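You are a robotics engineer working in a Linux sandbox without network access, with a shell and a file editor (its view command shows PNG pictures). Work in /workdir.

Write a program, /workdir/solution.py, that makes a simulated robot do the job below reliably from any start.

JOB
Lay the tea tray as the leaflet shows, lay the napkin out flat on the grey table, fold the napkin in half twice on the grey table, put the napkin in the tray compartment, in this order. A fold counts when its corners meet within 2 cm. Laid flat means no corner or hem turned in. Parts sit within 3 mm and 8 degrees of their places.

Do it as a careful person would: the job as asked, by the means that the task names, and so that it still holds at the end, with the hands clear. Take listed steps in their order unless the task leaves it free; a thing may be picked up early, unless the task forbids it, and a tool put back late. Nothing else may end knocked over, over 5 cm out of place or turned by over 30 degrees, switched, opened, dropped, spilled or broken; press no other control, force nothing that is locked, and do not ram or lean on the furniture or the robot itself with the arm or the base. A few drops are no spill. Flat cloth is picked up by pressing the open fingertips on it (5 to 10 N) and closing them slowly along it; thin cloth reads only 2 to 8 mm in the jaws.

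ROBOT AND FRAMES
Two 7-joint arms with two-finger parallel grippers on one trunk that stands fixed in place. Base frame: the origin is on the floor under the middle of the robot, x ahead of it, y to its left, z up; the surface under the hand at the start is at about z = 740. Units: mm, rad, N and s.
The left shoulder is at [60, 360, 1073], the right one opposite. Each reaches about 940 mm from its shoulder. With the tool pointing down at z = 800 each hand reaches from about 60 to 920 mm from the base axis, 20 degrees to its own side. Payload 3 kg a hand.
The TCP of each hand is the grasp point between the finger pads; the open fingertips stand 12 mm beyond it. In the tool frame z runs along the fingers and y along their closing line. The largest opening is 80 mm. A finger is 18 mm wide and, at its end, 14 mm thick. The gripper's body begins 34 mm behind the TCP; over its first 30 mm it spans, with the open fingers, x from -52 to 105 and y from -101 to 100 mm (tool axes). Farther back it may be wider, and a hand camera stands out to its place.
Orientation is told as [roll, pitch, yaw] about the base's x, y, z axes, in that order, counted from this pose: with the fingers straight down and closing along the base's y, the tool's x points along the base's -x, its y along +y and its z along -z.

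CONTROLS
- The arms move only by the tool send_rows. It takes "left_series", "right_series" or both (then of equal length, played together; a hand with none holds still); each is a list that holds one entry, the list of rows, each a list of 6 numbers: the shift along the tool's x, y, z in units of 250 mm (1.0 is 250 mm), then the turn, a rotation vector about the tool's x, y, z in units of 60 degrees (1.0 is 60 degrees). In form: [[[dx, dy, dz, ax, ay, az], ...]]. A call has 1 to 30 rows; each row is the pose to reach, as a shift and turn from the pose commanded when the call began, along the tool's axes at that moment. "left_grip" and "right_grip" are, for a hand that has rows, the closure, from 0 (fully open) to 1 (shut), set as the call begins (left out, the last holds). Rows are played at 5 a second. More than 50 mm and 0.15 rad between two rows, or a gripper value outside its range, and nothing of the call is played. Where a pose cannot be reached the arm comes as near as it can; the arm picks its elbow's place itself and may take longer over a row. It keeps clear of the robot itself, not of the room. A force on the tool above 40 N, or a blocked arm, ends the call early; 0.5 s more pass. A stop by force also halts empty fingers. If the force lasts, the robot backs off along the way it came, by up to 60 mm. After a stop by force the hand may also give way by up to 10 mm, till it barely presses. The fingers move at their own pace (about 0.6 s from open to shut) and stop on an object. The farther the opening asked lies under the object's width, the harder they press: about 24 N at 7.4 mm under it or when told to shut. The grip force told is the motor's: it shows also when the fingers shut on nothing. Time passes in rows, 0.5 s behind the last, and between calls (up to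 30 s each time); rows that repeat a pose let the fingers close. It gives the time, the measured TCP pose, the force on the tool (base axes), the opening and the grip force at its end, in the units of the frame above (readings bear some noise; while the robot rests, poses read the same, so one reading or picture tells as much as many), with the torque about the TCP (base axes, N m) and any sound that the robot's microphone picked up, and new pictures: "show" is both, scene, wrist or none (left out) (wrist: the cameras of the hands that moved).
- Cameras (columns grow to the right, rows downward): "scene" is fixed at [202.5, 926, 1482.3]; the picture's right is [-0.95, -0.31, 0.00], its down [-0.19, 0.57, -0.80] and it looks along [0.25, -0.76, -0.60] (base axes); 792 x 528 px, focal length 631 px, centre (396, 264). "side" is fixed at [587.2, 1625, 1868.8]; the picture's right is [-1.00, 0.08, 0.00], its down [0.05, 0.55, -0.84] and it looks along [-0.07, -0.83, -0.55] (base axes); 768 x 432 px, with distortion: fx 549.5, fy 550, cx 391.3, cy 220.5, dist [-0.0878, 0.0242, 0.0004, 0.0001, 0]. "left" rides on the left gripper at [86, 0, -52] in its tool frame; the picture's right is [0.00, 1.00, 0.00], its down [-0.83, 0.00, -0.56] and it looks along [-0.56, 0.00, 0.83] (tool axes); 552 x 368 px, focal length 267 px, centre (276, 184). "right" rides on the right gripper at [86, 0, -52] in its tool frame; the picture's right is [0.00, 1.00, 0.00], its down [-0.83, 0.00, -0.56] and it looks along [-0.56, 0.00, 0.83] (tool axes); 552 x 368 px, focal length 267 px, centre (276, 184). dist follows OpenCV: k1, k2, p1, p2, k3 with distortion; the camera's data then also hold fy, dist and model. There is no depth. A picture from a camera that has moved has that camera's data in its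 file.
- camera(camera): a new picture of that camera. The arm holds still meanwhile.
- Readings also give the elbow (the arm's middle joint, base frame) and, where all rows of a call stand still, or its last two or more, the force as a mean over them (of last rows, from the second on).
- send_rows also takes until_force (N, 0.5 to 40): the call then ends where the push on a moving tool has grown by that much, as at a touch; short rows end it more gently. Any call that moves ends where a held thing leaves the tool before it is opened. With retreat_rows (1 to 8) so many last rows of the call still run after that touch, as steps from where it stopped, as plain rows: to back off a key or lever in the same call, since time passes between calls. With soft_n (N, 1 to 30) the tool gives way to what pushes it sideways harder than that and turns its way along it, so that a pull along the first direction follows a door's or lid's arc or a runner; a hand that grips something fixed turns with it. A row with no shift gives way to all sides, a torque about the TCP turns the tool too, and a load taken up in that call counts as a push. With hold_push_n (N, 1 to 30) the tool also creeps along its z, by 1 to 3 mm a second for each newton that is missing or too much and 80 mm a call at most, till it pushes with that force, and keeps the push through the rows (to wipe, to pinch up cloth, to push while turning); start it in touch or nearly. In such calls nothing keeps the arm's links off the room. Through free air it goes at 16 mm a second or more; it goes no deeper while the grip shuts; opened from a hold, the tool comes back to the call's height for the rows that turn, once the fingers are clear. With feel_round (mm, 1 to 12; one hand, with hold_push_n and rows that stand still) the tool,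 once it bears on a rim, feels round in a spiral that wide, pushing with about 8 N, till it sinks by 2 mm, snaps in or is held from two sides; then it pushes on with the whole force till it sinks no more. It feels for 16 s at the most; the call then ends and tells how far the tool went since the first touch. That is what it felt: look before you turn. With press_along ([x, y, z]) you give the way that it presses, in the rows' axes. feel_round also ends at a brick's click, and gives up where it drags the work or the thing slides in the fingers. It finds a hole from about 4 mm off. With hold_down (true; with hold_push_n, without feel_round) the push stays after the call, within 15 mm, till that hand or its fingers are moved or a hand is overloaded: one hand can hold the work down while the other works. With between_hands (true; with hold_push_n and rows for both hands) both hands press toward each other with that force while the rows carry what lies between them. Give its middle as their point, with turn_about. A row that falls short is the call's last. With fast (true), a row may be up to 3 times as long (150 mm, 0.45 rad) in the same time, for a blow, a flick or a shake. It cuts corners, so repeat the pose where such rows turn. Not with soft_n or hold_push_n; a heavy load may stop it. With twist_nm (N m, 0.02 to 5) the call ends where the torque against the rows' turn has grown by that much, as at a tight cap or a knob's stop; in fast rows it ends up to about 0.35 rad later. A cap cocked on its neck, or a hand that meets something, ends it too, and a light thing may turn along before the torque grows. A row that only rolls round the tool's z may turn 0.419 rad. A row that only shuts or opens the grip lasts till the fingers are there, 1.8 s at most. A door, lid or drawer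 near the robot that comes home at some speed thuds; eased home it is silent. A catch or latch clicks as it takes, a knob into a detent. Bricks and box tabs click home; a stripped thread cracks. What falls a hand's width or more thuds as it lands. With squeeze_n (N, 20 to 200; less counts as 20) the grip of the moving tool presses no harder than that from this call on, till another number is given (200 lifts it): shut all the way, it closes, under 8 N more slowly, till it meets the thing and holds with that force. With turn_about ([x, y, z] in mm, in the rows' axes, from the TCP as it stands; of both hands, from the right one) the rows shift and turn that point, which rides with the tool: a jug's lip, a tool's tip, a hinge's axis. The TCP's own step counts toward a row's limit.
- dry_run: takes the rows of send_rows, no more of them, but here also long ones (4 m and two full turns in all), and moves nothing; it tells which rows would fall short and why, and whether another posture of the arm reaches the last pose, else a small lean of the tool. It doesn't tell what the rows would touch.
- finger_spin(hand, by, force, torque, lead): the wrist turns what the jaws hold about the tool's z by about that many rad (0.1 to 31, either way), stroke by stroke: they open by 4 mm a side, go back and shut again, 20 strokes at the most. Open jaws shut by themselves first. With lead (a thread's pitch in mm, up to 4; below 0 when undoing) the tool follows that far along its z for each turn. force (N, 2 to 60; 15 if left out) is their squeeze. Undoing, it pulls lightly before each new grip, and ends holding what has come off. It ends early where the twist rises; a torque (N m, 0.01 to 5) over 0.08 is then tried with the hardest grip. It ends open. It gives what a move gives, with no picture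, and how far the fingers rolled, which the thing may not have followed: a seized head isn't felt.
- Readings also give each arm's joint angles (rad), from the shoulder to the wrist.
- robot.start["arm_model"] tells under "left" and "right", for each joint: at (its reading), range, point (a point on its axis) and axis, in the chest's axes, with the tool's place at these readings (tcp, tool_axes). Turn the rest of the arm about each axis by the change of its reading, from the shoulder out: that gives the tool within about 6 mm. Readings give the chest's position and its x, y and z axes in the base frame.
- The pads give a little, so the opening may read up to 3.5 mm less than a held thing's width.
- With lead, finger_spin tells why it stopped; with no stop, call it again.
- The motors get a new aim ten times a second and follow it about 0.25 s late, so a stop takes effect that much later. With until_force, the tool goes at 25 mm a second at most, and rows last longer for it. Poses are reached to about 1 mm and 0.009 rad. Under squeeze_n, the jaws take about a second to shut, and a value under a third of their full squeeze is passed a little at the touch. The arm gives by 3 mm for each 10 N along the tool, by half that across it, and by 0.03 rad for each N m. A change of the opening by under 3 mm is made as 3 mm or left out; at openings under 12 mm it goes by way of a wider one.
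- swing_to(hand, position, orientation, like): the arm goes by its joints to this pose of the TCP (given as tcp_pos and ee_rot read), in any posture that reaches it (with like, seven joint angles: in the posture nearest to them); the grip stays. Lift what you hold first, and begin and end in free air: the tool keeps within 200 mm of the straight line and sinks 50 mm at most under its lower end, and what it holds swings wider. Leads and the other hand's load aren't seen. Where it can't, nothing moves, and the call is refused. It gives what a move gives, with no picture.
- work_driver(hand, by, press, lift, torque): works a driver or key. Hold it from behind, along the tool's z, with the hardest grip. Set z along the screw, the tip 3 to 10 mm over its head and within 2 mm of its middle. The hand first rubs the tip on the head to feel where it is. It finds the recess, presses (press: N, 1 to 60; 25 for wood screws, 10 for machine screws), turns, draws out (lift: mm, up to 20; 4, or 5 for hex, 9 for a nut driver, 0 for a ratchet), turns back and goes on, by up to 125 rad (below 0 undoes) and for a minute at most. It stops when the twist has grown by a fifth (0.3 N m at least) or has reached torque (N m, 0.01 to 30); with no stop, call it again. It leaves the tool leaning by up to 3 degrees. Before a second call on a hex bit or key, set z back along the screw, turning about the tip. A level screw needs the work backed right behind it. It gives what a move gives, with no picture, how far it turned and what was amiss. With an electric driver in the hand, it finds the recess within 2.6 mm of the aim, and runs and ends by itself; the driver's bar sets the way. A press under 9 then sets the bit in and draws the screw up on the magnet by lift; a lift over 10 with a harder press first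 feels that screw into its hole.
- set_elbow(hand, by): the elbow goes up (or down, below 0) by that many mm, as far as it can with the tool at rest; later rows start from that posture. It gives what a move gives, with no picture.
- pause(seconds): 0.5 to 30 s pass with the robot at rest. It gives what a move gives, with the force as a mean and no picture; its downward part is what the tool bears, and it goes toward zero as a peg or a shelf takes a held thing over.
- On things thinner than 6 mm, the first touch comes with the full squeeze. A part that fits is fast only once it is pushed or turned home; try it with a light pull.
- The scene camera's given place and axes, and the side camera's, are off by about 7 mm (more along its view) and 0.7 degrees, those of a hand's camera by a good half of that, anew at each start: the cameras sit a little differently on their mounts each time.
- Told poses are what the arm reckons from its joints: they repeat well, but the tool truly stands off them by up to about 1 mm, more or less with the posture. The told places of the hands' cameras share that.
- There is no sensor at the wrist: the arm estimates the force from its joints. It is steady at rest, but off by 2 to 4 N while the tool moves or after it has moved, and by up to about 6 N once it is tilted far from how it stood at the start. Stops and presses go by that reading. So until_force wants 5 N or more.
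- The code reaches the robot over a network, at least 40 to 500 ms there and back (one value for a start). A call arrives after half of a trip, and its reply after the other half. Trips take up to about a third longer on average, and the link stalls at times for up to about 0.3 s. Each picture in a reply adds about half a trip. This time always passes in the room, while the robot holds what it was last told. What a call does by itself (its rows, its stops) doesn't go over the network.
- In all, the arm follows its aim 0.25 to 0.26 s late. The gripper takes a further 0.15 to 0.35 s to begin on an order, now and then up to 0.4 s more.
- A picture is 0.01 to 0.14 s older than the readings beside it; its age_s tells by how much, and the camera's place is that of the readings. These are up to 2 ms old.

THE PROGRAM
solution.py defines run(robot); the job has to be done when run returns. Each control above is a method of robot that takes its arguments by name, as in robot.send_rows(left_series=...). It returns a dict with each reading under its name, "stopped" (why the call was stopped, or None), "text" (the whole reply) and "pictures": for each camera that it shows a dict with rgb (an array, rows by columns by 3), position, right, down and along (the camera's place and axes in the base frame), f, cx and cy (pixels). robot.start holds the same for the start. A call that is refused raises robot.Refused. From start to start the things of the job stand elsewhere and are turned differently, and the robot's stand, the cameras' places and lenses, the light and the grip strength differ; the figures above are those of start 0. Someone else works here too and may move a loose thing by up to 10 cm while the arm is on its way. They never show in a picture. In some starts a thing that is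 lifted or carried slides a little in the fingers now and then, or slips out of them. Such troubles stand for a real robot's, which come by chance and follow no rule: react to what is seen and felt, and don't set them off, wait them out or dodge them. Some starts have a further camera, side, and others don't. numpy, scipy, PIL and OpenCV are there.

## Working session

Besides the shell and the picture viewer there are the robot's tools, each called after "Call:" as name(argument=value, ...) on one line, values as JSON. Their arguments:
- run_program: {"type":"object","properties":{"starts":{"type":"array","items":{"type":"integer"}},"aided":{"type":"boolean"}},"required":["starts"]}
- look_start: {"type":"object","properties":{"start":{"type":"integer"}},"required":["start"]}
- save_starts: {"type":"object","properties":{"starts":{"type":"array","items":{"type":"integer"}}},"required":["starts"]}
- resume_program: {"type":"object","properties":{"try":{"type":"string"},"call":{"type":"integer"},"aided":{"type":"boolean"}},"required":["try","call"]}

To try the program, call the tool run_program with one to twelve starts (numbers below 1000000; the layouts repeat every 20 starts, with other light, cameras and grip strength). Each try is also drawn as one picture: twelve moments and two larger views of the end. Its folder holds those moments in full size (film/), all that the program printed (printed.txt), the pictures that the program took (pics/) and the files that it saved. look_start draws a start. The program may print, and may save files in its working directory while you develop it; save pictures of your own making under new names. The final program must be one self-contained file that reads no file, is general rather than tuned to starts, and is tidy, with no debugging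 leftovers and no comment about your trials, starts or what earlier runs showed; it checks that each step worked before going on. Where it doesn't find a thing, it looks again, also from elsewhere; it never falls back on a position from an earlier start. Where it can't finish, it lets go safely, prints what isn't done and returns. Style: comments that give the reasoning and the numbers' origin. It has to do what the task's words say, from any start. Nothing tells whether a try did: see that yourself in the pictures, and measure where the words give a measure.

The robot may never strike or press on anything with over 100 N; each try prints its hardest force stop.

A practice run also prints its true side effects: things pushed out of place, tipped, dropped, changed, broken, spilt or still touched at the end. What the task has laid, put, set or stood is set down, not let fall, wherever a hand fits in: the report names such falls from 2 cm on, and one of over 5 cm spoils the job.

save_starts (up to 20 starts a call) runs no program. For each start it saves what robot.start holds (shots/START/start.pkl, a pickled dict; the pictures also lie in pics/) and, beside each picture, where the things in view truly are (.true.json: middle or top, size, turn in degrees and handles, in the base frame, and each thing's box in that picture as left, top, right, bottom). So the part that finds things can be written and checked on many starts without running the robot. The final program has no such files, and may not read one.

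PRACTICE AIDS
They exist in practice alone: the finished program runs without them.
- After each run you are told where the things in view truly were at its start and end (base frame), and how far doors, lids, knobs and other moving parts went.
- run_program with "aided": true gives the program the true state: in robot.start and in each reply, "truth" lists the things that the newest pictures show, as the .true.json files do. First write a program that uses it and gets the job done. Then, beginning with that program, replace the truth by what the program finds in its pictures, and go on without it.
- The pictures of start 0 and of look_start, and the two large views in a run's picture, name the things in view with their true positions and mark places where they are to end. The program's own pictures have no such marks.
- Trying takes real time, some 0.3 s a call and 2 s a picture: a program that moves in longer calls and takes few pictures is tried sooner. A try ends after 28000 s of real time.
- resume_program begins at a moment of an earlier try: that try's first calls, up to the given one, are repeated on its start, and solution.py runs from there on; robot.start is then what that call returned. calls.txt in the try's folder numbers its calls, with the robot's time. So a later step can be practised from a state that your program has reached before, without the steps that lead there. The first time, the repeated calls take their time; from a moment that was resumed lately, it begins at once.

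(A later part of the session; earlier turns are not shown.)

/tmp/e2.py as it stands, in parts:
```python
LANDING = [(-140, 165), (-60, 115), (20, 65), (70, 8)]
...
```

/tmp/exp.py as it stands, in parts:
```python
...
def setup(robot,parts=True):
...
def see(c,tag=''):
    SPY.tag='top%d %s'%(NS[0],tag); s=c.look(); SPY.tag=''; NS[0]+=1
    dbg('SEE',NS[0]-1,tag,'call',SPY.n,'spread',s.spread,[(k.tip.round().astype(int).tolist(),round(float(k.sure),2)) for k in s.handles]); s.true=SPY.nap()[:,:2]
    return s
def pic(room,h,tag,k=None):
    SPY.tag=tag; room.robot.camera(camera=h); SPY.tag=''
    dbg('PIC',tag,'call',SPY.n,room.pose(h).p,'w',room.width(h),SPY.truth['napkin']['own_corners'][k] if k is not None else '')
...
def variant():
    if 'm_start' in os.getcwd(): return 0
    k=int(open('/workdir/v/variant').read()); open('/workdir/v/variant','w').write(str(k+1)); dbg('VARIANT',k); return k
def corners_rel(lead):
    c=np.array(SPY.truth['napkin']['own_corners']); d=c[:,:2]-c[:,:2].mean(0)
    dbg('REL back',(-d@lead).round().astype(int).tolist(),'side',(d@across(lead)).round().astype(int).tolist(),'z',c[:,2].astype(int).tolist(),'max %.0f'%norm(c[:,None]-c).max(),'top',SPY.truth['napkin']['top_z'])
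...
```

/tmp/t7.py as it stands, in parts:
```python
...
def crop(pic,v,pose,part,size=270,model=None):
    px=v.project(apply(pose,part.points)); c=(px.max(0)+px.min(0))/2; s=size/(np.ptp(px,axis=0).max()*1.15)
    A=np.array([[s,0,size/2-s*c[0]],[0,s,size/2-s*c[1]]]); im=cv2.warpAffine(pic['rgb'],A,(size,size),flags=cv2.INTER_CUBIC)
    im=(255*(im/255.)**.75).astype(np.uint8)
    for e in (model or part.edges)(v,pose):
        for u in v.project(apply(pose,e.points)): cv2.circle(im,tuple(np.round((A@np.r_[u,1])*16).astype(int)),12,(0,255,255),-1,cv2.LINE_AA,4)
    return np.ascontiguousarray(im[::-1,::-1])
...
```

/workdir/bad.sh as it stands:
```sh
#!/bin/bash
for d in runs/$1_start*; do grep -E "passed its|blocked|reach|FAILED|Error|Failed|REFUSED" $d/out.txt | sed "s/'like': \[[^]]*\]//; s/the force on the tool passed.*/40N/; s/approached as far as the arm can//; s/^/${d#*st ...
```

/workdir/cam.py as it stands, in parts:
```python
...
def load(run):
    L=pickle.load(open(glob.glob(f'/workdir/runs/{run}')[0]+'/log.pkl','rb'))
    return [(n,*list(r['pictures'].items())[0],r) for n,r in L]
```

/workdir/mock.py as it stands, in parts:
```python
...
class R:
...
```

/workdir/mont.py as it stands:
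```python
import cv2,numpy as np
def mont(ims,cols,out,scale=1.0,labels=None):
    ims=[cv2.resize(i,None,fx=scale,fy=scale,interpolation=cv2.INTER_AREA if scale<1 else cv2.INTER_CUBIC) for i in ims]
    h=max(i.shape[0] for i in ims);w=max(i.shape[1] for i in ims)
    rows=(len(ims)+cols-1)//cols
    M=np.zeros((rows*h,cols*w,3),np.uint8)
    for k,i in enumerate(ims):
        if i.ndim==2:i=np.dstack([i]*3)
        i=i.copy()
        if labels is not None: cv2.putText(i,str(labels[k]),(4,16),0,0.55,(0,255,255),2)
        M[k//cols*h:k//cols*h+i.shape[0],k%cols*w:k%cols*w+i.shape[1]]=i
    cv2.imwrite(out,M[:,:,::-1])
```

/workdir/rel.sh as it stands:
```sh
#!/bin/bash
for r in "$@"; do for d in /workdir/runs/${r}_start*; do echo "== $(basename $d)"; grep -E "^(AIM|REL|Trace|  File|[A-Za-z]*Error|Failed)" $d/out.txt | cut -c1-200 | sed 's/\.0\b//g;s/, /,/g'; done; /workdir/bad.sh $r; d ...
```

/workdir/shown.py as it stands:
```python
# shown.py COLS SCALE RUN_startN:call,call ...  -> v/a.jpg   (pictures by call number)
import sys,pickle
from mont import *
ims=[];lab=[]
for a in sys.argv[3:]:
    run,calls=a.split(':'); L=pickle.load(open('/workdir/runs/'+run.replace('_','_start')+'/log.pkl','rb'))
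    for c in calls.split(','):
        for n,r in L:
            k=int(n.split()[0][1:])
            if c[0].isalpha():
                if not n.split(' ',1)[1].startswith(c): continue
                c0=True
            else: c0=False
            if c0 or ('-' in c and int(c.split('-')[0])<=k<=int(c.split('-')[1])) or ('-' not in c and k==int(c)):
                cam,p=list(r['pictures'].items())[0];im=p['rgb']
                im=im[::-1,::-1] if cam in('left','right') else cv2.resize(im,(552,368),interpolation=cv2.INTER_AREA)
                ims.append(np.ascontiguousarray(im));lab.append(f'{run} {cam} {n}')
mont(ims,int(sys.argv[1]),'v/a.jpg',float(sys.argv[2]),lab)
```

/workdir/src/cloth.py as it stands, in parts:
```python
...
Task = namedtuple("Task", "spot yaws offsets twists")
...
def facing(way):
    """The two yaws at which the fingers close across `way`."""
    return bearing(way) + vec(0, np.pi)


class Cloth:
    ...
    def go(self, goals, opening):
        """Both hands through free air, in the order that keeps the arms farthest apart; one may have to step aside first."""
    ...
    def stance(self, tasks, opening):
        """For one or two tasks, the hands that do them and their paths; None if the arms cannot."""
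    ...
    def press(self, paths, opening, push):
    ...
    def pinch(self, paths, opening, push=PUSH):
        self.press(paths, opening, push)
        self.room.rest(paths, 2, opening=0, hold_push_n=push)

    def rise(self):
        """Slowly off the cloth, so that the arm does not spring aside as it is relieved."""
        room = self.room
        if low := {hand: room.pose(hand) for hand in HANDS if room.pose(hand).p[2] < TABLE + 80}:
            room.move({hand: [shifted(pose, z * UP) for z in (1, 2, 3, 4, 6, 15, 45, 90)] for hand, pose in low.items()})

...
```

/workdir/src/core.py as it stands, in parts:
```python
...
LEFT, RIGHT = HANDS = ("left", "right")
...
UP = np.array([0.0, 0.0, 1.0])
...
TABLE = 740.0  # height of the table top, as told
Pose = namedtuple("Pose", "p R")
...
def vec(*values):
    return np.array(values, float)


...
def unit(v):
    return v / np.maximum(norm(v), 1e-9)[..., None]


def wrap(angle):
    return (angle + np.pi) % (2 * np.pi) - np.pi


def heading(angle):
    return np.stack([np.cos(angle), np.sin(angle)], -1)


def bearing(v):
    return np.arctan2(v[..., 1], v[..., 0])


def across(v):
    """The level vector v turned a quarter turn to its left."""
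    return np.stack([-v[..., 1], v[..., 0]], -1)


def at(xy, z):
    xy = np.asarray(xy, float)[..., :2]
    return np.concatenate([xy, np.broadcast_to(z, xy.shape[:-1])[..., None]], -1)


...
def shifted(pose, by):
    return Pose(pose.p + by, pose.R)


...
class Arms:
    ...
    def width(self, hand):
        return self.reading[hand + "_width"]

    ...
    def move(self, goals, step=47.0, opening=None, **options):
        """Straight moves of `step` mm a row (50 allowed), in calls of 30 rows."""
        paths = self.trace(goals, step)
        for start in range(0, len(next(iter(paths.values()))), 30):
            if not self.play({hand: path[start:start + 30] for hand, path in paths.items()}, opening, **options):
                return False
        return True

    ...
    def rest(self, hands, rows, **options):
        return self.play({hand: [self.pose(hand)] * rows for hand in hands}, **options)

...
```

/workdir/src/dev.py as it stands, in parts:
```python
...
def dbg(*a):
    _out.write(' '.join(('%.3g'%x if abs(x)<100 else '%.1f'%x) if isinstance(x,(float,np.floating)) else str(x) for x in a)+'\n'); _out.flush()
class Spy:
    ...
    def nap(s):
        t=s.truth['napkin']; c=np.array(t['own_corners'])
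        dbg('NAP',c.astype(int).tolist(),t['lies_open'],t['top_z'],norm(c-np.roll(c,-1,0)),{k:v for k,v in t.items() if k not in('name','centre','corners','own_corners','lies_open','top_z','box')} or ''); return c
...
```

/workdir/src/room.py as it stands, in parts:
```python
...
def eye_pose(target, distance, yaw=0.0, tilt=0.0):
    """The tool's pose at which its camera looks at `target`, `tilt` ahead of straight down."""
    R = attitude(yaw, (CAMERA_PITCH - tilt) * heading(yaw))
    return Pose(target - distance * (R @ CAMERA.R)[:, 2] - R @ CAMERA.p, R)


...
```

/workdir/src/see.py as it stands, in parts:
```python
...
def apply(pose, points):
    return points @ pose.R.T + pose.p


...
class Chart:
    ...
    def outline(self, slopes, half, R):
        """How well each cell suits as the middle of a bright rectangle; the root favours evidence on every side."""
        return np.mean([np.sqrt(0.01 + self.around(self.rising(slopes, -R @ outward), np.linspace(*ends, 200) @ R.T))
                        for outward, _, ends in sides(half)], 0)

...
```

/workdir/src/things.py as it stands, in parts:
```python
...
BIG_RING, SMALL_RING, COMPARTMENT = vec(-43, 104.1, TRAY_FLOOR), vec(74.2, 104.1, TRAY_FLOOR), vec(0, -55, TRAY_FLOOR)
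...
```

View /workdir/v/a.jpg

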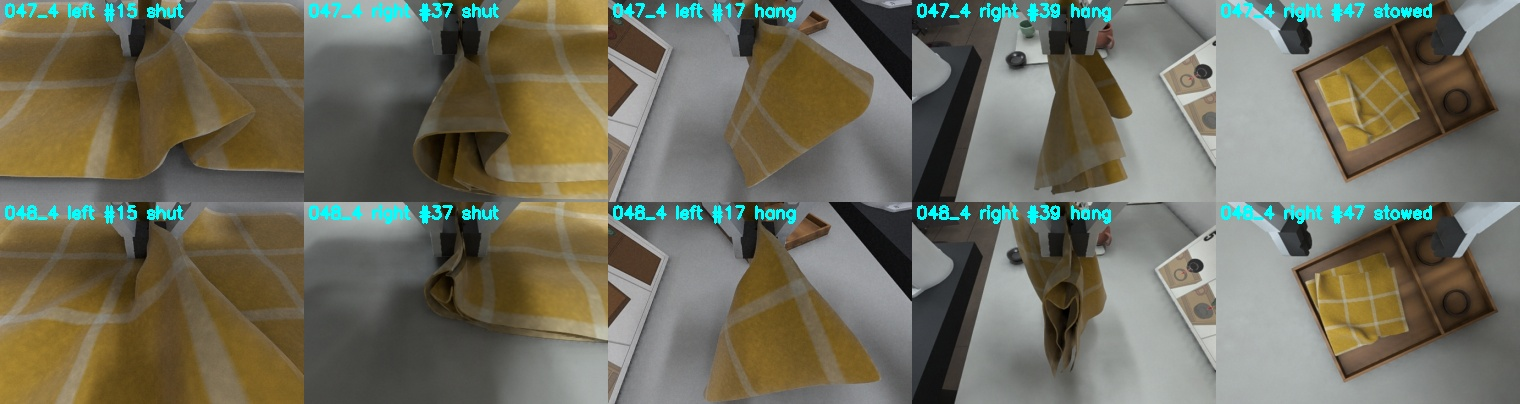

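```bash
cd /workdir; cat > crop.py <<'E'
# crop.py COLS SIZE RUN_N:tags... : crops round the yellow blob -> v/a.jpg
import sys,pickle
from mont import *
ims=[];lab=[];S=int(sys.argv[2])
for a in sys.argv[3:]:
    run,calls=a.split(':'); L=pickle.load(open('/workdir/runs/'+run.replace('_','_start')+'/log.pkl','rb'))
    for c in calls.split(','):
        c,_,sel=c.partition('@')
        m=[(n,r) for n,r in L if (c in n.split(' ',1)[1] if c[0].isalpha() else n.split()[0]=='#'+c)]
        if sel: m=[m[int(k)] for k in sel.split('+') if -len(m)<=int(k)<len(m)]
        for n,r in m:
            cam,p=list(r['pictures'].items())[0];im=np.ascontiguousarray(p['rgb'][::-1,::-1] if cam in('left','right') else p['rgb'])
            h=cv2.cvtColor(im,cv2.COLOR_RGB2HSV); k=((h[...,0]>17)&(h[...,0]<32)&(h[...,1]>120)).astype(np.uint8); k=cv2.morphologyEx(cv2.morphologyEx(k,cv2.MORPH_OPEN,np.ones((3,3))),cv2.MORPH_CLOSE,np.ones((11,11)))
            nn,_,st,_=cv2.connectedComponentsWithStats(k)
            x,y,w,hh=st[1+st[1:,4].argmax()][:4] if nn>1 else (0,0,552,368)
            s=S/(max(w,hh)*1.2); M=np.array([[s,0,S/2-s*(x+w/2)],[0,s,S/2-s*(y+hh/2)]])
            ims.append(cv2.warpAffine(im,M,(S,S),flags=cv2.INTER_CUBIC));lab.append(f'{run} {n}')
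mont(ims,int(sys.argv[1]),'v/a.jpg',1.0,lab)
E
python3 crop.py 4 360 047_4:fold2@3,stowed 048_4:fold2@3,stowed; grep -E "#(3[0-9]|4[0-4]) " runs/047_start4/out.txt | cut -c1-200
```

```text
  #30 swing_to {'hand': 'left', 'like': [np.float64(-0.12135614608841286), 0.3, 0.0, 2.0, 0.0, 0.8, np.float64(-0.12135614608841275)]}  L[553.0,419.0,1088.8][0.0,0.59,-0.0] w79.6 F[0.6,-0.5,2.2] t263.
  #31 swing_to {'hand': 'right', 'like': [np.float64(0.9107819669860217), 0.3, 0.0, 2.0, 0.0, 0.8, np.float64(-0.5650194043599902)]}  R[437.3,126.9,890.4][0.0,0.0,1.48] w79.9 F[0.1,-0.9,0.4] t265.6   
  #32 send_rows   R[438.1,125.9,838.1][-0.0,0.0,1.48] w79.9 F[-0.8,-0.8,-1.1] t267.2   rt123 
  #33 send_rows {'right_grip': 0.375}  R[437.5,127.1,758.0][0.0,-0.0,1.48] w50.0 F[-2.2,-0.4,1.9] t269.2   rt125 
  #34 send_rows   R[437.3,126.8,754.7][-0.01,-0.0,1.48] w50.0 F[-1.4,-0.5,7.0] t270.9   rt130 
  #35 send_rows {'hold_push_n': 10}  R[437.3,127.0,754.5][-0.01,-0.0,1.48] w50.0 F[-1.81,-1.63,9.44] t272.3   rt134 
  #36 send_rows {'right_grip': 1.0, 'hold_push_n': 10}  R[439.8,129.0,761.0][-0.01,-0.01,1.48] w2.5 F[1.95,1.23,16.16] t274.3   rt144 
  #37 camera {'camera': 'right'}    rt146 
  #38 send_rows   R[437.5,126.1,996.3][0.01,0.01,1.47] w2.5 F[-0.1,-1.3,0.9] t278.2   rt163 
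  #39 camera {'camera': 'right'}    rt164 
  #40 send_rows   R[480.7,-209.8,838.2][-0.0,0.01,2.01] w2.5 F[-0.3,0.3,0.8] t285.6   rt189 
  #41 send_rows   R[421.2,-237.0,771.2][-0.0,0.0,2.01] w2.5 F[-0.4,-0.2,6.2] t287.4   rt198 
  #42 send_rows {'right_grip': 0.625}  R[421.1,-237.2,772.0][0.0,-0.0,2.01] w30.2 F[-0.61,-1.06,-0.05] t289.9   rt208 
  #43 send_rows   R[383.8,-254.6,776.5][0.0,-0.0,2.01] w30.2 F[0.2,-0.4,0.0] t291.8   rt216 
  #44 send_rows   R[383.4,-254.8,865.6][-0.0,0.0,2.0] w30.2 F[-0.7,1.0,-0.5] t294.2   rt224 
```

View /workdir/v/a.jpg

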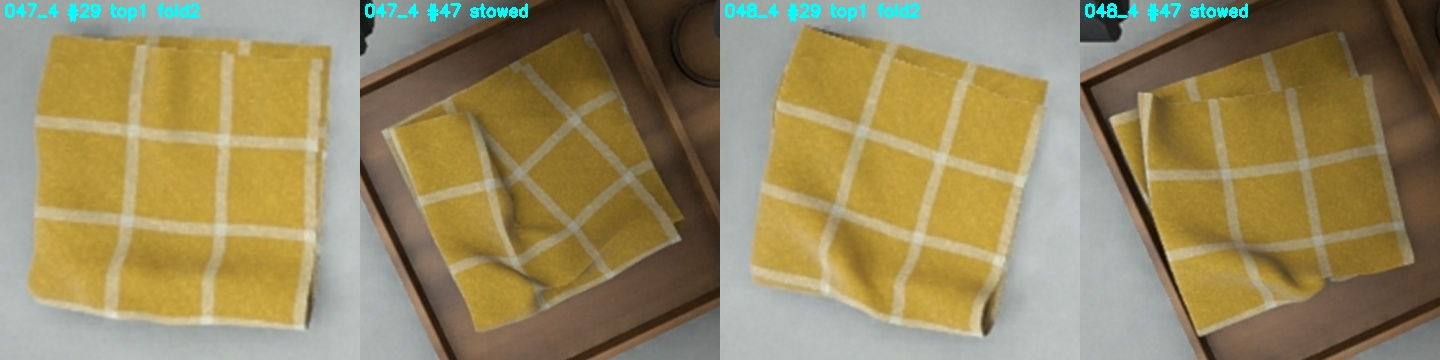

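```bash
cd /workdir; tail -3 runs/047_start4/calls.txt | cut -c1-100; grep "SEE 1" runs/045_start4/out.txt runs/047_start4/out.txt | cut -c1-80;  grep -E "#(19|20|3[3-8]) " runs/045_start4/out.txt | cut -c1-160
cat >> /tmp/e2.py <<'E'
def stow_paths(c,spot,lead,ahead0,opening):
    room=c.room
    goal = apply(room.tray, COMPARTMENT) - at(spot, TABLE)
    for twist in sorted(wrap(bearing(room.tray.R[:, 0]) - bearing(lead)) + np.arange(-2, 3) * np.pi, key=abs):
        landing = [goal + at((ahead -70+ahead0) * heading(bearing(lead) + twist), height) for ahead, height in LANDING]
        offsets = vec(0 * UP, 45 * UP, 250 * UP, at(landing[0], 250), *landing)
        if paths := c.stance([Task(spot, facing(across(lead)), offsets, twist * (np.arange(len(offsets)) > 2))], opening): return paths,twist
def pstow(c,s,lead,bite,opening,push):
    room=c.room
    spine = s.middle + lead*((s.outline-s.middle)@lead)[abs((s.outline-s.middle)@across(lead))<15].max()
    paths,twist=stow_paths(c,spine-lead*bite,lead,80-bite,opening)
    a=SPY.nap(); c.pinch(paths, opening, push)
    [pic(room,h,'shut') for h in paths]; b=SPY.nap()
    dbg("AIM stow draw",((b-a)[:,:2]@lead).round().tolist(),'lat',((b-a)[:,:2]@across(lead)).round().tolist(),'w',[room.width(h) for h in paths],list(paths),twist)
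    room.move({hand: path[1:3] for hand, path in paths.items()}, step=20)
    pic(room,list(paths)[0],'hang'); corners_rel(lead); lead=heading(bearing(lead) + twist)
    room.move({hand: path[3:] for hand, path in paths.items()}, step=20)
    room.move({hand: shifted(path[-1],-8*UP) for hand, path in paths.items()}, step=2)
    room.rest(paths,4,hold_push_n=push); pic(room,list(paths)[0],'down'); corners_rel(lead)
    room.rest(paths,6,opening=opening,hold_push_n=push); pic(room,list(paths)[0],'open'); corners_rel(lead)
    c.rise()
    c.go({RIGHT:eye_pose(apply(room.tray,COMPARTMENT),300)},80); pic(room,RIGHT,'stowed'); corners_rel(lead)
def istow(c,s,lead,bite,height):
    room=c.room
    spine = s.middle + lead*((s.outline-s.middle)@lead)[abs((s.outline-s.middle)@across(lead))<15].max()
    paths,twist=stow_paths(c,spine-lead*bite,lead,45,40)
    c.go({hand: shifted(path[0], 85 * UP) for hand, path in paths.items()}, 80)
    room.move({hand: shifted(path[0], height * UP) for hand, path in paths.items()}); [pic(room,h,'down') for h in paths]
    a=SPY.nap(); room.rest(paths,8,opening=0)
    [pic(room,h,'shut') for h in paths]; b=SPY.nap()
    dbg("AIM stow draw",((b-a)[:,:2]@lead).round().tolist(),'lat',((b-a)[:,:2]@across(lead)).round().tolist(),'w',[room.width(h) for h in paths],list(paths),twist,spine)
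    room.move({hand: path[1:3] for hand, path in paths.items()}, step=20)
    pic(room,list(paths)[0],'hang'); corners_rel(lead); lead=heading(bearing(lead) + twist)
    room.move({hand: path[3:] for hand, path in paths.items()}, step=20)
    room.rest(paths,2,opening=30); pic(room,list(paths)[0],'open'); corners_rel(lead)
    c.rise()
    c.go({RIGHT:eye_pose(apply(room.tray,COMPARTMENT),300)},80); pic(room,RIGHT,'stowed'); corners_rel(lead)
E
cat /tmp/e2.py - <<'E' | ./x.sh
def run(robot):
    room,c=setup(robot); k=variant(); s=see(c,'start'); lead=unit(vec(-1,0.096)); corners_rel(lead)
    if k==0: pstow(c,s,lead,58,80,15)
    else: istow(c,s,lead,15,11)
E
python3 mock.py 047_4 20 2>&1 | tail -5
```

```text
154 295.8 s send_rows
155 299.3 s swing_to
156 299.6 s camera
runs/045_start4/out.txt:SEE 1 fold2 call 30 spread 0.251 [([597, 173], 0.0), ([4
runs/047_start4/out.txt:SEE 1 fold2 call 29 spread 0.25 [([592, 190], 0.31), ([4
  #19 send_rows   L[458.9,125.5,759.1][0.0,0.0,-1.67] w2.5 F[0.0,-0.7,4.0] t245.9   rt83 
  #20 send_rows {'left_grip': 0.625}  L[458.9,125.7,758.6][0.0,0.0,-1.67] w29.5 F[0.44,-0.86,1.71] t247.6   rt88 
  #33 send_rows   R[458.3,125.3,839.5][0.0,0.0,1.47] w79.9 F[-1.0,-0.6,-0.9] t267.1   rt110 
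  #34 send_rows {'right_grip': 0.375}  R[458.3,125.8,757.4][0.0,0.0,1.47] w50.0 F[-2.4,0.0,2.6] t269.2   rt113 
  #35 send_rows {'right_grip': 1.0}  R[458.2,125.5,757.6][0.0,0.0,1.47] w2.2 F[-2.49,-0.05,2.84] t272.2   rt125 
  #36 camera {'camera': 'right'}    rt126 
  #37 send_rows   R[459.2,125.2,1003.2][0.0,0.0,1.47] w2.2 F[0.3,-0.9,-0.1] t276.4   rt143 
  #38 camera {'camera': 'right'}    rt145 
1917 solution.py
calls 16 time 4 ok
```

Call:
resume_program(try="047_start4", call=138, aided=true)

```text
start 4: the program ran to its end; ended at 318 s after 27 calls; force stops 0; side effects: none; picture: runs/049_start4/film.png
truly, at the start (base frame, mm): tea tray middle [487.0, -267.0, 752.0], turned -155.0 degrees; clay teapot middle [574.0, 445.0, 779.0], turned -70.0 degrees; tea infuser middle [434.0, 510.0, 773.0], turned -89.0 degrees; teapot lid middle [435.0, 426.0, 763.0], turned -89.0 degrees; cup saucer middle [319.0, 388.0, 756.0], turned 29.0 degrees; tea cup middle [351.0, 514.0, 769.0], turned -89.0 degrees; napkin middle [508.0, 66.0, 761.0], its own corners [[414.0, 42.0, 741.0], [453.0, 141.0, 741.0], [524.0, 125.0, 743.0], [541.0, -47.0, 741.0]], 28% lying open; grey table top [585.0, 58.0, 740.0], turned 90.0 degrees; tray compartment top [464.0, -217.0, 748.0], turned -155.0 degrees; leaflet middle [809.0, 93.0, 873.0], turned -90.0 degrees
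truly, at the end (base frame, mm): tea tray middle [487.0, -267.0, 752.0], turned -155.0 degrees; clay teapot middle [574.0, 445.0, 779.0], turned -70.0 degrees; tea infuser middle [434.0, 510.0, 773.0], turned -89.0 degrees; teapot lid middle [435.0, 426.0, 763.0], turned -89.0 degrees; cup saucer middle [319.0, 388.0, 756.0], turned 29.0 degrees; tea cup middle [351.0, 514.0, 769.0], turned -89.0 degrees; napkin middle [471.0, -212.0, 753.0], its own corners [[569.0, -255.0, 749.0], [569.0, -235.0, 749.0], [578.0, -243.0, 749.0], [568.0, -249.0, 751.0]], 24% lying open; grey table top [585.0, 58.0, 740.0], turned 90.0 degrees; tray compartment top [464.0, -217.0, 748.0], turned -155.0 degrees; white parts board middle [449.0, 469.0, 744.0], turned -89.0 degrees; leaflet middle [809.0, 93.0, 873.0], turned -90.0 degrees
```

Call:
resume_program(try="045_start4", call=139, aided=true)

```text
start 4: the program ran to its end; ended at 309 s after 23 calls; force stops 0; side effects: none; picture: runs/050_start4/film.png
truly, at the start (base frame, mm): tea tray middle [487.0, -267.0, 752.0], turned -155.0 degrees; clay teapot middle [574.0, 445.0, 779.0], turned -70.0 degrees; tea infuser middle [434.0, 510.0, 773.0], turned -89.0 degrees; teapot lid middle [435.0, 426.0, 763.0], turned -89.0 degrees; cup saucer middle [319.0, 388.0, 756.0], turned 29.0 degrees; tea cup middle [351.0, 514.0, 769.0], turned -89.0 degrees; napkin middle [508.0, 66.0, 761.0], its own corners [[414.0, 42.0, 741.0], [453.0, 141.0, 741.0], [524.0, 125.0, 743.0], [541.0, -47.0, 741.0]], 28% lying open; grey table top [585.0, 58.0, 740.0], turned 90.0 degrees; tray compartment top [464.0, -217.0, 748.0], turned -155.0 degrees; leaflet middle [809.0, 93.0, 873.0], turned -90.0 degrees
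truly, at the end (base frame, mm): tea tray middle [487.0, -267.0, 752.0], turned -155.0 degrees; clay teapot middle [574.0, 445.0, 779.0], turned -70.0 degrees; tea infuser middle [434.0, 510.0, 773.0], turned -89.0 degrees; teapot lid middle [435.0, 426.0, 763.0], turned -89.0 degrees; cup saucer middle [319.0, 388.0, 756.0], turned 29.0 degrees; tea cup middle [351.0, 514.0, 769.0], turned -89.0 degrees; napkin middle [473.0, -212.0, 752.0], its own corners [[579.0, -245.0, 749.0], [574.0, -244.0, 750.0], [580.0, -250.0, 749.0], [563.0, -255.0, 752.0]], 25% lying open; grey table top [585.0, 58.0, 740.0], turned 90.0 degrees; tray compartment top [464.0, -217.0, 748.0], turned -155.0 degrees; white parts board middle [449.0, 469.0, 744.0], turned -89.0 degrees; leaflet middle [809.0, 93.0, 873.0], turned -90.0 degrees
```

```bash
cd /workdir; ./rel.sh 049 050; python3 shown.py 5 0.55 049_4:shut,hang,down,open,stowed 050_4:down,shut,hang,open,stowed
```

```text
== 049_start4
REL back [-4,-1,6,-2] side [3,-9,5,1] z [741,741,741,743] max 15 top 764
AIM stow draw [16,15,18,20] lat [1,0,-1,-5] w [6.8] ['right'] 0.532
REL back [-17,0,2,16] side [2,-7,4,1] z [904,902,901,913] max 34 top 1014
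REL back [-7,3,7,-3] side [10,-9,2,-4] z [749,749,749,753] max 21 top 787
REL back [-6,3,7,-4] side [8,-11,1,2] z [749,749,749,751] max 21 top 770
REL back [-6,3,7,-4] side [8,-10,1,2] z [749,749,749,751] max 20 top 771
== 050_start4
REL back [-3,1,8,-7] side [4,-9,3,2] z [741,741,741,743] max 15 top 775
AIM stow draw [6,6,10,12] lat [2,-0,-1,-1] w [2.2] ['right'] 0.532 [434.2 127.6]
REL back [-20,-12,11,21] side [-3,-5,7,1] z [828,835,836,856] max 49 top 1005
REL back [6,2,5,-13] side [-1,-4,4,1] z [749,750,749,752] max 19 top 775
REL back [6,2,5,-13] side [-1,-4,4,1] z [749,750,749,752] max 19 top 775
```

View /workdir/v/a.jpg

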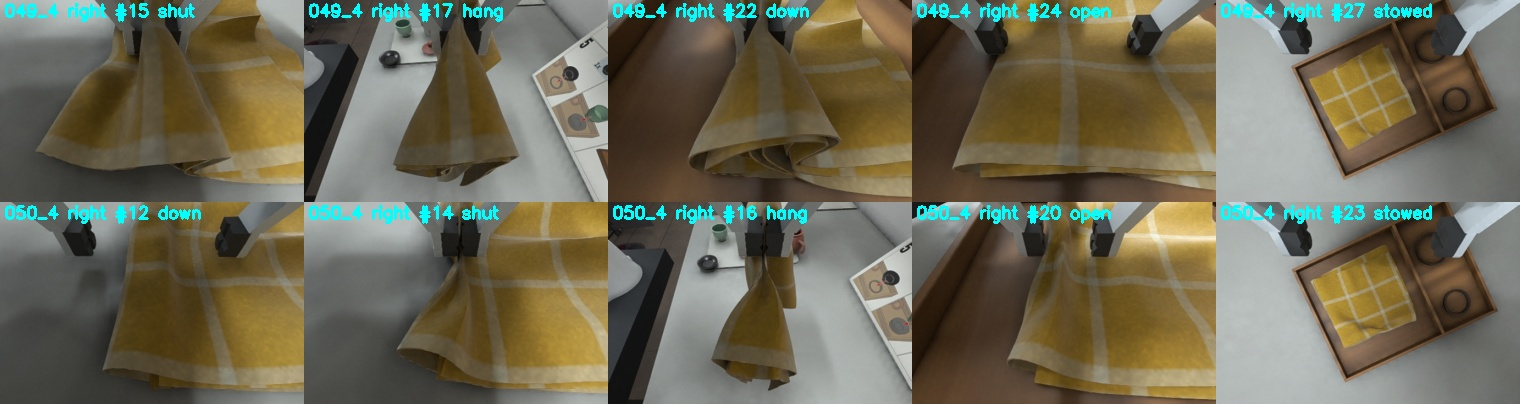

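```bash
cd /workdir
cat >> /tmp/e2.py <<'E'
def knock(c,s,lead,depth,w=22,floor=0):
    room=c.room; ax=vec(-lead,across(lead)); q=s.outline@ax.T; u=unit(ax.sum(0))
    near=s.outline@u>(s.outline@u).max()-35
    P=q[near].max(0)@ax
    steps=np.linspace(-6,depth,5)
    ws=w+(depth-steps)*2**.5
    cs=[P+(-d*2**.5+9-k/2)*u for d,k in zip(steps,ws)]
    paths=c.stance([Task(cs[0],facing(u),at(np.array(cs)-cs[0],floor),np.zeros(5))],ws[0])
    [h]=paths
    c.press(paths,ws[0],5); pic(room,h,'down'); z=room.pose(h).p[2]+0.7
    for pose,k in list(zip(paths[h],ws))[1:]:
        room.move({h:[Pose(at(pose.p,z),pose.R)]*3},opening=k)
    pic(room,h,'shut'); corners_rel(lead)
    room.move({h:[Pose(at(paths[h][2].p,z),pose.R)]*3},opening=ws[2]); c.rise()
    s=see(c,'knocked'); corners_rel(lead); return s
E
cat /tmp/e2.py - <<'E' | ./x.sh
def run(robot):
    room,c=setup(robot); k=variant(); s=see(c,'start'); lead=unit(vec(-1,0.096)); corners_rel(lead)
    knock(c,s,lead,[14,20][k])
E
python3 mock.py 047_4 20 2>&1 | tail -5
```

```text
1931 solution.py
calls 17 time 4 ok
```

Call:
resume_program(try="047_start4", call=138, aided=true)

```text
start 4: the program ran to its end; ended at 306 s after 29 calls; force stops 0; side effects: none; picture: runs/051_start4/film.png
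truly, at the start (base frame, mm): tea tray middle [487.0, -267.0, 752.0], turned -155.0 degrees; clay teapot middle [574.0, 445.0, 779.0], turned -70.0 degrees; tea infuser middle [434.0, 510.0, 773.0], turned -89.0 degrees; teapot lid middle [435.0, 426.0, 763.0], turned -89.0 degrees; cup saucer middle [319.0, 388.0, 756.0], turned 29.0 degrees; tea cup middle [351.0, 514.0, 769.0], turned -89.0 degrees; napkin middle [508.0, 66.0, 761.0], its own corners [[414.0, 42.0, 741.0], [453.0, 141.0, 741.0], [524.0, 125.0, 743.0], [541.0, -47.0, 741.0]], 28% lying open; grey table top [585.0, 58.0, 740.0], turned 90.0 degrees; tray compartment top [464.0, -217.0, 748.0], turned -155.0 degrees; leaflet middle [809.0, 93.0, 873.0], turned -90.0 degrees
truly, at the end (base frame, mm): tea tray middle [487.0, -267.0, 752.0], turned -155.0 degrees; clay teapot middle [574.0, 445.0, 779.0], turned -70.0 degrees; tea infuser middle [434.0, 510.0, 773.0], turned -89.0 degrees; teapot lid middle [435.0, 426.0, 763.0], turned -89.0 degrees; cup saucer middle [319.0, 388.0, 756.0], turned 29.0 degrees; tea cup middle [351.0, 514.0, 769.0], turned -89.0 degrees; napkin middle [508.0, 121.0, 745.0], its own corners [[577.0, 44.0, 741.0], [582.0, 52.0, 741.0], [586.0, 39.0, 741.0], [579.0, 41.0, 744.0]], 25% lying open; grey table top [585.0, 58.0, 740.0], turned 90.0 degrees; tray compartment top [464.0, -217.0, 748.0], turned -155.0 degrees; leaflet middle [809.0, 93.0, 873.0], turned -90.0 degrees; white parts board middle [449.0, 469.0, 744.0], turned -89.0 degrees
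```

Call:
resume_program(try="048_start4", call=138, aided=true)

```text
start 4: the program ran to its end; ended at 307 s after 29 calls; force stops 1, the hardest at 40 N; side effects: none; picture: runs/052_start4/film.png
truly, at the start (base frame, mm): tea tray middle [487.0, -267.0, 752.0], turned -155.0 degrees; clay teapot middle [574.0, 445.0, 779.0], turned -70.0 degrees; tea infuser middle [434.0, 510.0, 773.0], turned -89.0 degrees; teapot lid middle [435.0, 426.0, 763.0], turned -89.0 degrees; cup saucer middle [319.0, 388.0, 756.0], turned 29.0 degrees; tea cup middle [351.0, 514.0, 769.0], turned -89.0 degrees; napkin middle [508.0, 66.0, 761.0], its own corners [[414.0, 42.0, 741.0], [453.0, 141.0, 741.0], [524.0, 125.0, 743.0], [541.0, -47.0, 741.0]], 28% lying open; grey table top [585.0, 58.0, 740.0], turned 90.0 degrees; tray compartment top [464.0, -217.0, 748.0], turned -155.0 degrees; leaflet middle [809.0, 93.0, 873.0], turned -90.0 degrees
truly, at the end (base frame, mm): tea tray middle [487.0, -267.0, 752.0], turned -155.0 degrees; clay teapot middle [574.0, 445.0, 779.0], turned -70.0 degrees; tea infuser middle [434.0, 510.0, 773.0], turned -89.0 degrees; teapot lid middle [435.0, 426.0, 763.0], turned -89.0 degrees; cup saucer middle [319.0, 388.0, 756.0], turned 29.0 degrees; tea cup middle [351.0, 514.0, 769.0], turned -89.0 degrees; napkin middle [508.0, 115.0, 744.0], its own corners [[567.0, 34.0, 741.0], [575.0, 45.0, 741.0], [578.0, 22.0, 742.0], [562.0, 20.0, 742.0]], 26% lying open; grey table top [585.0, 58.0, 740.0], turned 90.0 degrees; tray compartment top [464.0, -217.0, 748.0], turned -155.0 degrees; leaflet middle [809.0, 93.0, 873.0], turned -90.0 degrees; white parts board middle [449.0, 469.0, 744.0], turned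 -89.0 degrees
```

```bash
cd /workdir; ./rel.sh 051 052; grep -E "#(1[2-9]|2[0-1]) " runs/051_start4/out.txt | cut -c1-160; python3 shown.py 4 0.65 051_4:down,shut 052_4:down,shut; cp v/a.jpg v/b.jpg; python3 crop.py 4 358 051_4:start@3,knocked@3 052_4:start@3,knocked@3; cat > vcat.py <<'E'
import cv2,numpy as np
a,b=cv2.imread('v/b.jpg'),cv2.imread('v/a.jpg'); w=max(a.shape[1],b.shape[1])
cv2.imwrite('v/a.jpg',np.vstack([np.pad(i,((0,0),(0,w-i.shape[1]),(0,0))) for i in (a,b)]))
E
python3 vcat.py
```

```text
== 051_start4
REL back [-4,-1,6,-2] side [3,-9,5,1] z [741,741,741,743] max 15 top 764
REL back [-2,-4,6,0] side [-1,-7,6,1] z [746,742,746,751] max 17 top 763
REL back [-4,0,5,-2] side [0,-8,4,3] z [741,741,741,744] max 14 top 763
== 052_start4
REL back [-5,6,8,-9] side [2,-18,7,8] z [741,741,741,741] max 29 top 765
REL back [0,-5,9,-4] side [1,-8,7,-1] z [741,742,742,742] max 21 top 767
REL back [-4,3,8,-7] side [-3,-15,7,11] z [741,741,742,742] max 28 top 764
4:  #16 send_rows {'left_grip': 0.49519029611437193}  L[569.9,34.7,752.8][0.0,0.0,-0.88] w40.0 F[-1.62,-0.12,3.94] t288.9 stopped in row 3 (left hand): 40N
  #12 send_rows   L[581.9,41.0,752.7][0.0,0.0,-0.88] w50.8 F[-2.1,-0.2,5.1] t282.4   rt20 
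  #13 send_rows {'hold_push_n': 5}  L[581.9,41.0,752.7][0.0,0.0,-0.88] w50.8 F[-1.97,-0.48,4.58] t283.8   rt21 
  #14 camera {'camera': 'left'}    rt22 
  #15 send_rows {'left_grip': 0.4598349570550446}  L[580.0,43.6,752.9][0.0,0.0,-0.88] w43.6 F[0.27,-3.02,3.61] t285.7   rt24 
  #16 send_rows {'left_grip': 0.5482233047033631}  L[577.4,46.7,753.0][0.0,0.0,-0.88] w35.6 F[-1.36,-1.29,1.48] t287.7   rt30 
  #17 send_rows {'left_grip': 0.6366116523516816}  L[574.9,48.8,753.0][0.0,-0.0,-0.88] w28.8 F[-0.98,-1.27,0.86] t289.7   rt36 
  #18 send_rows {'left_grip': 0.725}  L[573.7,52.1,752.9][0.0,-0.0,-0.88] w21.6 F[-0.28,-1.94,1.02] t291.1   rt42 
  #19 camera {'camera': 'left'}    rt44 
  #20 send_rows {'left_grip': 0.5482233047033631}  L[577.3,47.4,753.6][0.0,-0.0,-0.87] w35.6 F[-1.87,-0.43,1.5] t293.0   rt49 
  #21 send_rows   L[577.3,46.3,843.3][0.0,-0.0,-0.87] w35.6 F[0.0,-1.5,0.6] t295.4   rt56 
```

View /workdir/v/a.jpg

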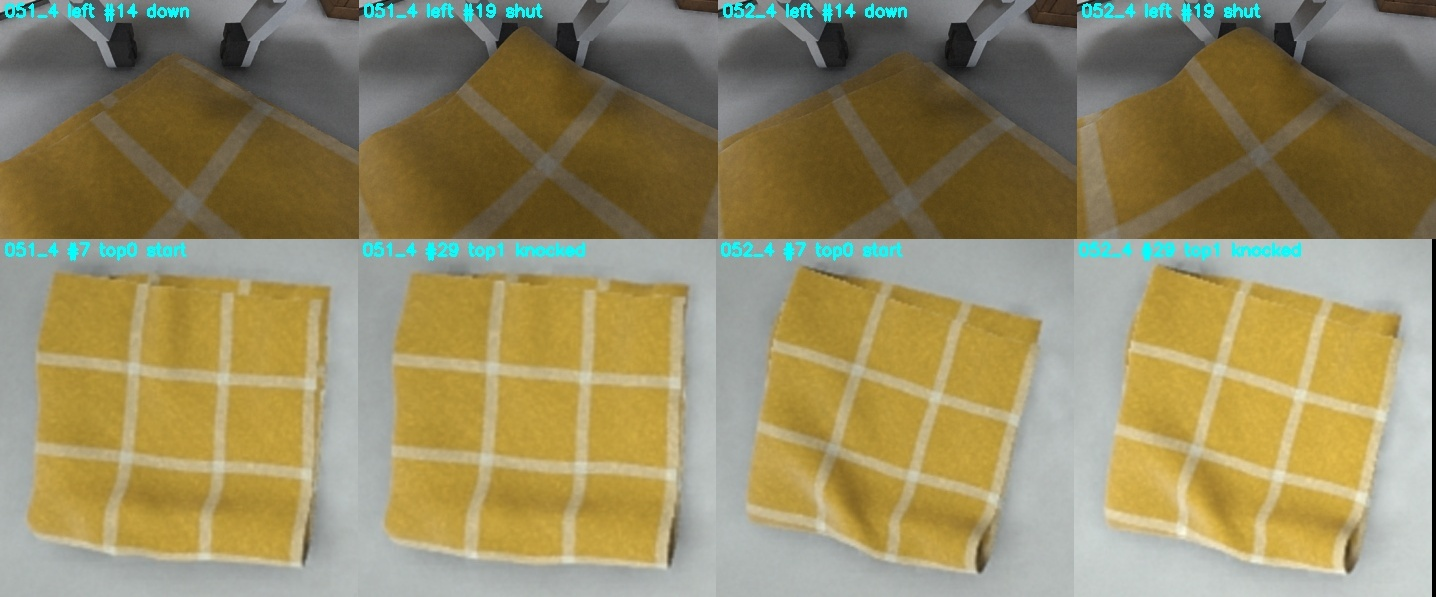

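```bash
cd /workdir; for n in 4 13 14 17 18; do echo == $n; grep -E "PIC (shut|hang)|^NAP|^AIM|^SEE" runs/044_start$n/out.txt | grep -B8 -A1 "SEE.*fold1" | grep -v "PIC hang" | cut -c1-130 | sed 's/, /,/g'; done; python3 crop.py 5 300 044_4:fold1@3 044_13:fold1@3 044_14:fold1@3 044_17:fold1@3 044_18:fold1@3; cp v/a.jpg v/b.jpg;  python3 crop.py 5 300 044_4:top6@3 044_13:top5@3 044_14:top8@3 044_17:top5@3 044_18:top14@3; python3 vcat.py
```

```text
== 4
SEE 6 dra(01) call 122 spread 1.03 [([689,273],1.0),([371,272],1.0),([365,-36],1.0),([682,-45],1.0)]
NAP [[362,-42,741],[369,273,741],[689,276,742],[683,-47,741]] 0.97 745.0 [315.1 320.  323.1 321. ] 
PIC shut call 132 [678.2 108.9 754.1] w 2.2 
PIC shut call 133 [379.7 116.4 756.3] w 6.8 
NAP [[360,-24,741],[374,262,741],[698,256,742],[686,-31,741]] 0.9 754.0 [286.3 324.1 287.3 326.1] 
AIM [-0.6243003703228207,2.064632156270176] None [None,None] 360.0
NAP [[360,108,748],[370,111,748],[692,111,748],[685,101,747]] 0.1 910.0 [ 10.4 322.   12.2 325.1] 
SEE 7 fold1 call 148 spread 0.508 [([691,185],1.0),([374,190],1.0),([365,40],1.0),([692,34],1.0)]
NAP [[361,35,741],[371,37,741],[694,34,741],[686,30,742]] 0.5 754.0 [ 10.2 323.    9.  325. ] 
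== 13
SEE 5 dra(23) call 114 spread 1.04 [([627,121],1.0),([313,107],1.0),([320,-210],1.0),([640,-202],1.0)]
NAP [[316,-213,741],[311,108,741],[626,120,749],[640,-203,741]] 0.98 749.0 [321.  315.3 323.4 324.2] 
PIC shut call 125 [324.7 -56.1 755.8] w 1.8 
PIC shut call 126 [626.2 -43.4 753.6] w 1.8 
NAP [[316,-199,741],[310,89,741],[633,101,749],[642,-186,741]] 0.89 758.0 [288.1 323.3 287.3 326.3] 
AIM [-1.1801545328869765,1.9513284254640477] None [None,None] 316.0
NAP [[309,-68,752],[322,-50,757],[633,-49,749],[633,-59,748]] 0.1 915.0 [ 22.8 311.1  10.  324.1] 
SEE 6 fold1 call 141 spread 0.528 [([636,35],1.0),([315,23],0.81),([317,-132],1.0),([640,-123],1.0)]
NAP [[313,-135,741],[316,-122,741],[638,-118,741],[639,-124,747]] 0.5 756.0 [ 13.3 322.    8.5 326.2] 
== 14
SEE 8 drasquare call 159 spread 1.07 [([709,290],1.0),([389,296],0.84),([378,-25],1.0),([701,-34],1.0)]
NAP [[375,-27,741],[388,298,741],[710,291,743],[700,-34,741]] 1 745.0 [325.3 322.1 325.2 325.1] 
PIC shut call 170 [695.6 122.9 754.3] w 6.2 
PIC shut call 171 [388.7 134.  756.3] w 5.5 
NAP [[376,-7,741],[391,281,741],[715,272,743],[702,-16,741]] 0.9 763.0 [288.4 324.1 288.3 326.1] 
AIM [-0.8577773550457289,2.2264725278669437] None [None,None] 376.0
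NAP [[378,123,748],[385,126,748],[707,111,749],[703,110,750]] 0.1 911.0 [  7.6 322.4   4.2 325.3] 
SEE 9 fold1 call 186 spread 0.54 [([712,200],0.88),([384,210],1.0),([380,54],1.0),([707,48],1.0)]
NAP [[378,51,741],[386,54,741],[709,48,741],[704,45,742]] 0.51 753.0 [  8.5 323.1   5.9 326.1] 
== 17
SEE 5 dra(03) call 114 spread 1.03 [([603,169],1.0),([289,150],1.0),([300,-159],1.0),([616,-153],1.0)]
NAP [[297,-162,741],[287,154,741],[603,171,744],[617,-152,741]] 0.97 746.0 [316.2 316.5 323.3 320.2] 
PIC shut call 124 [304.1  -7.8 755.4] w 1.8 
PIC shut call 125 [606.2   5.3 754.7] w 9.2 
NAP [[293,-144,741],[285,137,741],[607,156,744],[619,-132,741]] 0.88 756.0 [281.1 322.6 288.3 326.2] 
AIM [0.028852600152708102,1.6022525617913097] None [None,None] 293.0
NAP [[288,-13,766],[305,3,744],[618,12,749],[611,1,761]] 0.1 913.0 [ 32.1 313.2  17.7 323.3] 
SEE 6 fold1 call 140 spread 0.527 [([613,86],0.15),([292,67],0.0),([298,-81],-0.0),([617,-70],0.0)]
NAP [[288,-68,741],[296,-81,741],[617,-71,741],[610,-62,743]] 0.51 760.0 [ 15.3 321.2  11.6 322.1] 
== 18
SEE 14 dra(12) call 260 spread 1.06 [([704,240],1.0),([382,239],1.0),([382,-81],1.0),([705,-75],1.0)]
NAP [[380,-83,741],[382,243,741],[704,241,747],[705,-76,741]] 0.97 750.0 [326.  322.1 317.1 325.1] 
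PIC shut call 271 [692.   77.3 754.5] w 5.9 
PIC shut call 272 [390.3  77.2 756. ] w 2.5 
NAP [[381,-66,741],[384,223,741],[709,220,749],[706,-61,741]] 0.89 764.0 [289.  325.1 281.1 325. ] 
AIM [-0.6181516857987295,1.6874761119447175] None [None,None] 381.0
NAP [[375,66,750],[388,77,753],[704,82,750],[700,72,748]] 0.08 913.0 [ 17.3 316.1  11.  325.1] 
SEE 15 fold1 call 287 spread 0.533 [([708,156],0.89),([380,153],1.0),([381,-3],1.0),([703,2],0.55)]
NAP [[378,-4,741],[384,3,741],[708,10,741],[704,2,741]] 0.5 754.0 [  9.2 324.1   8.9 326.1] 
```

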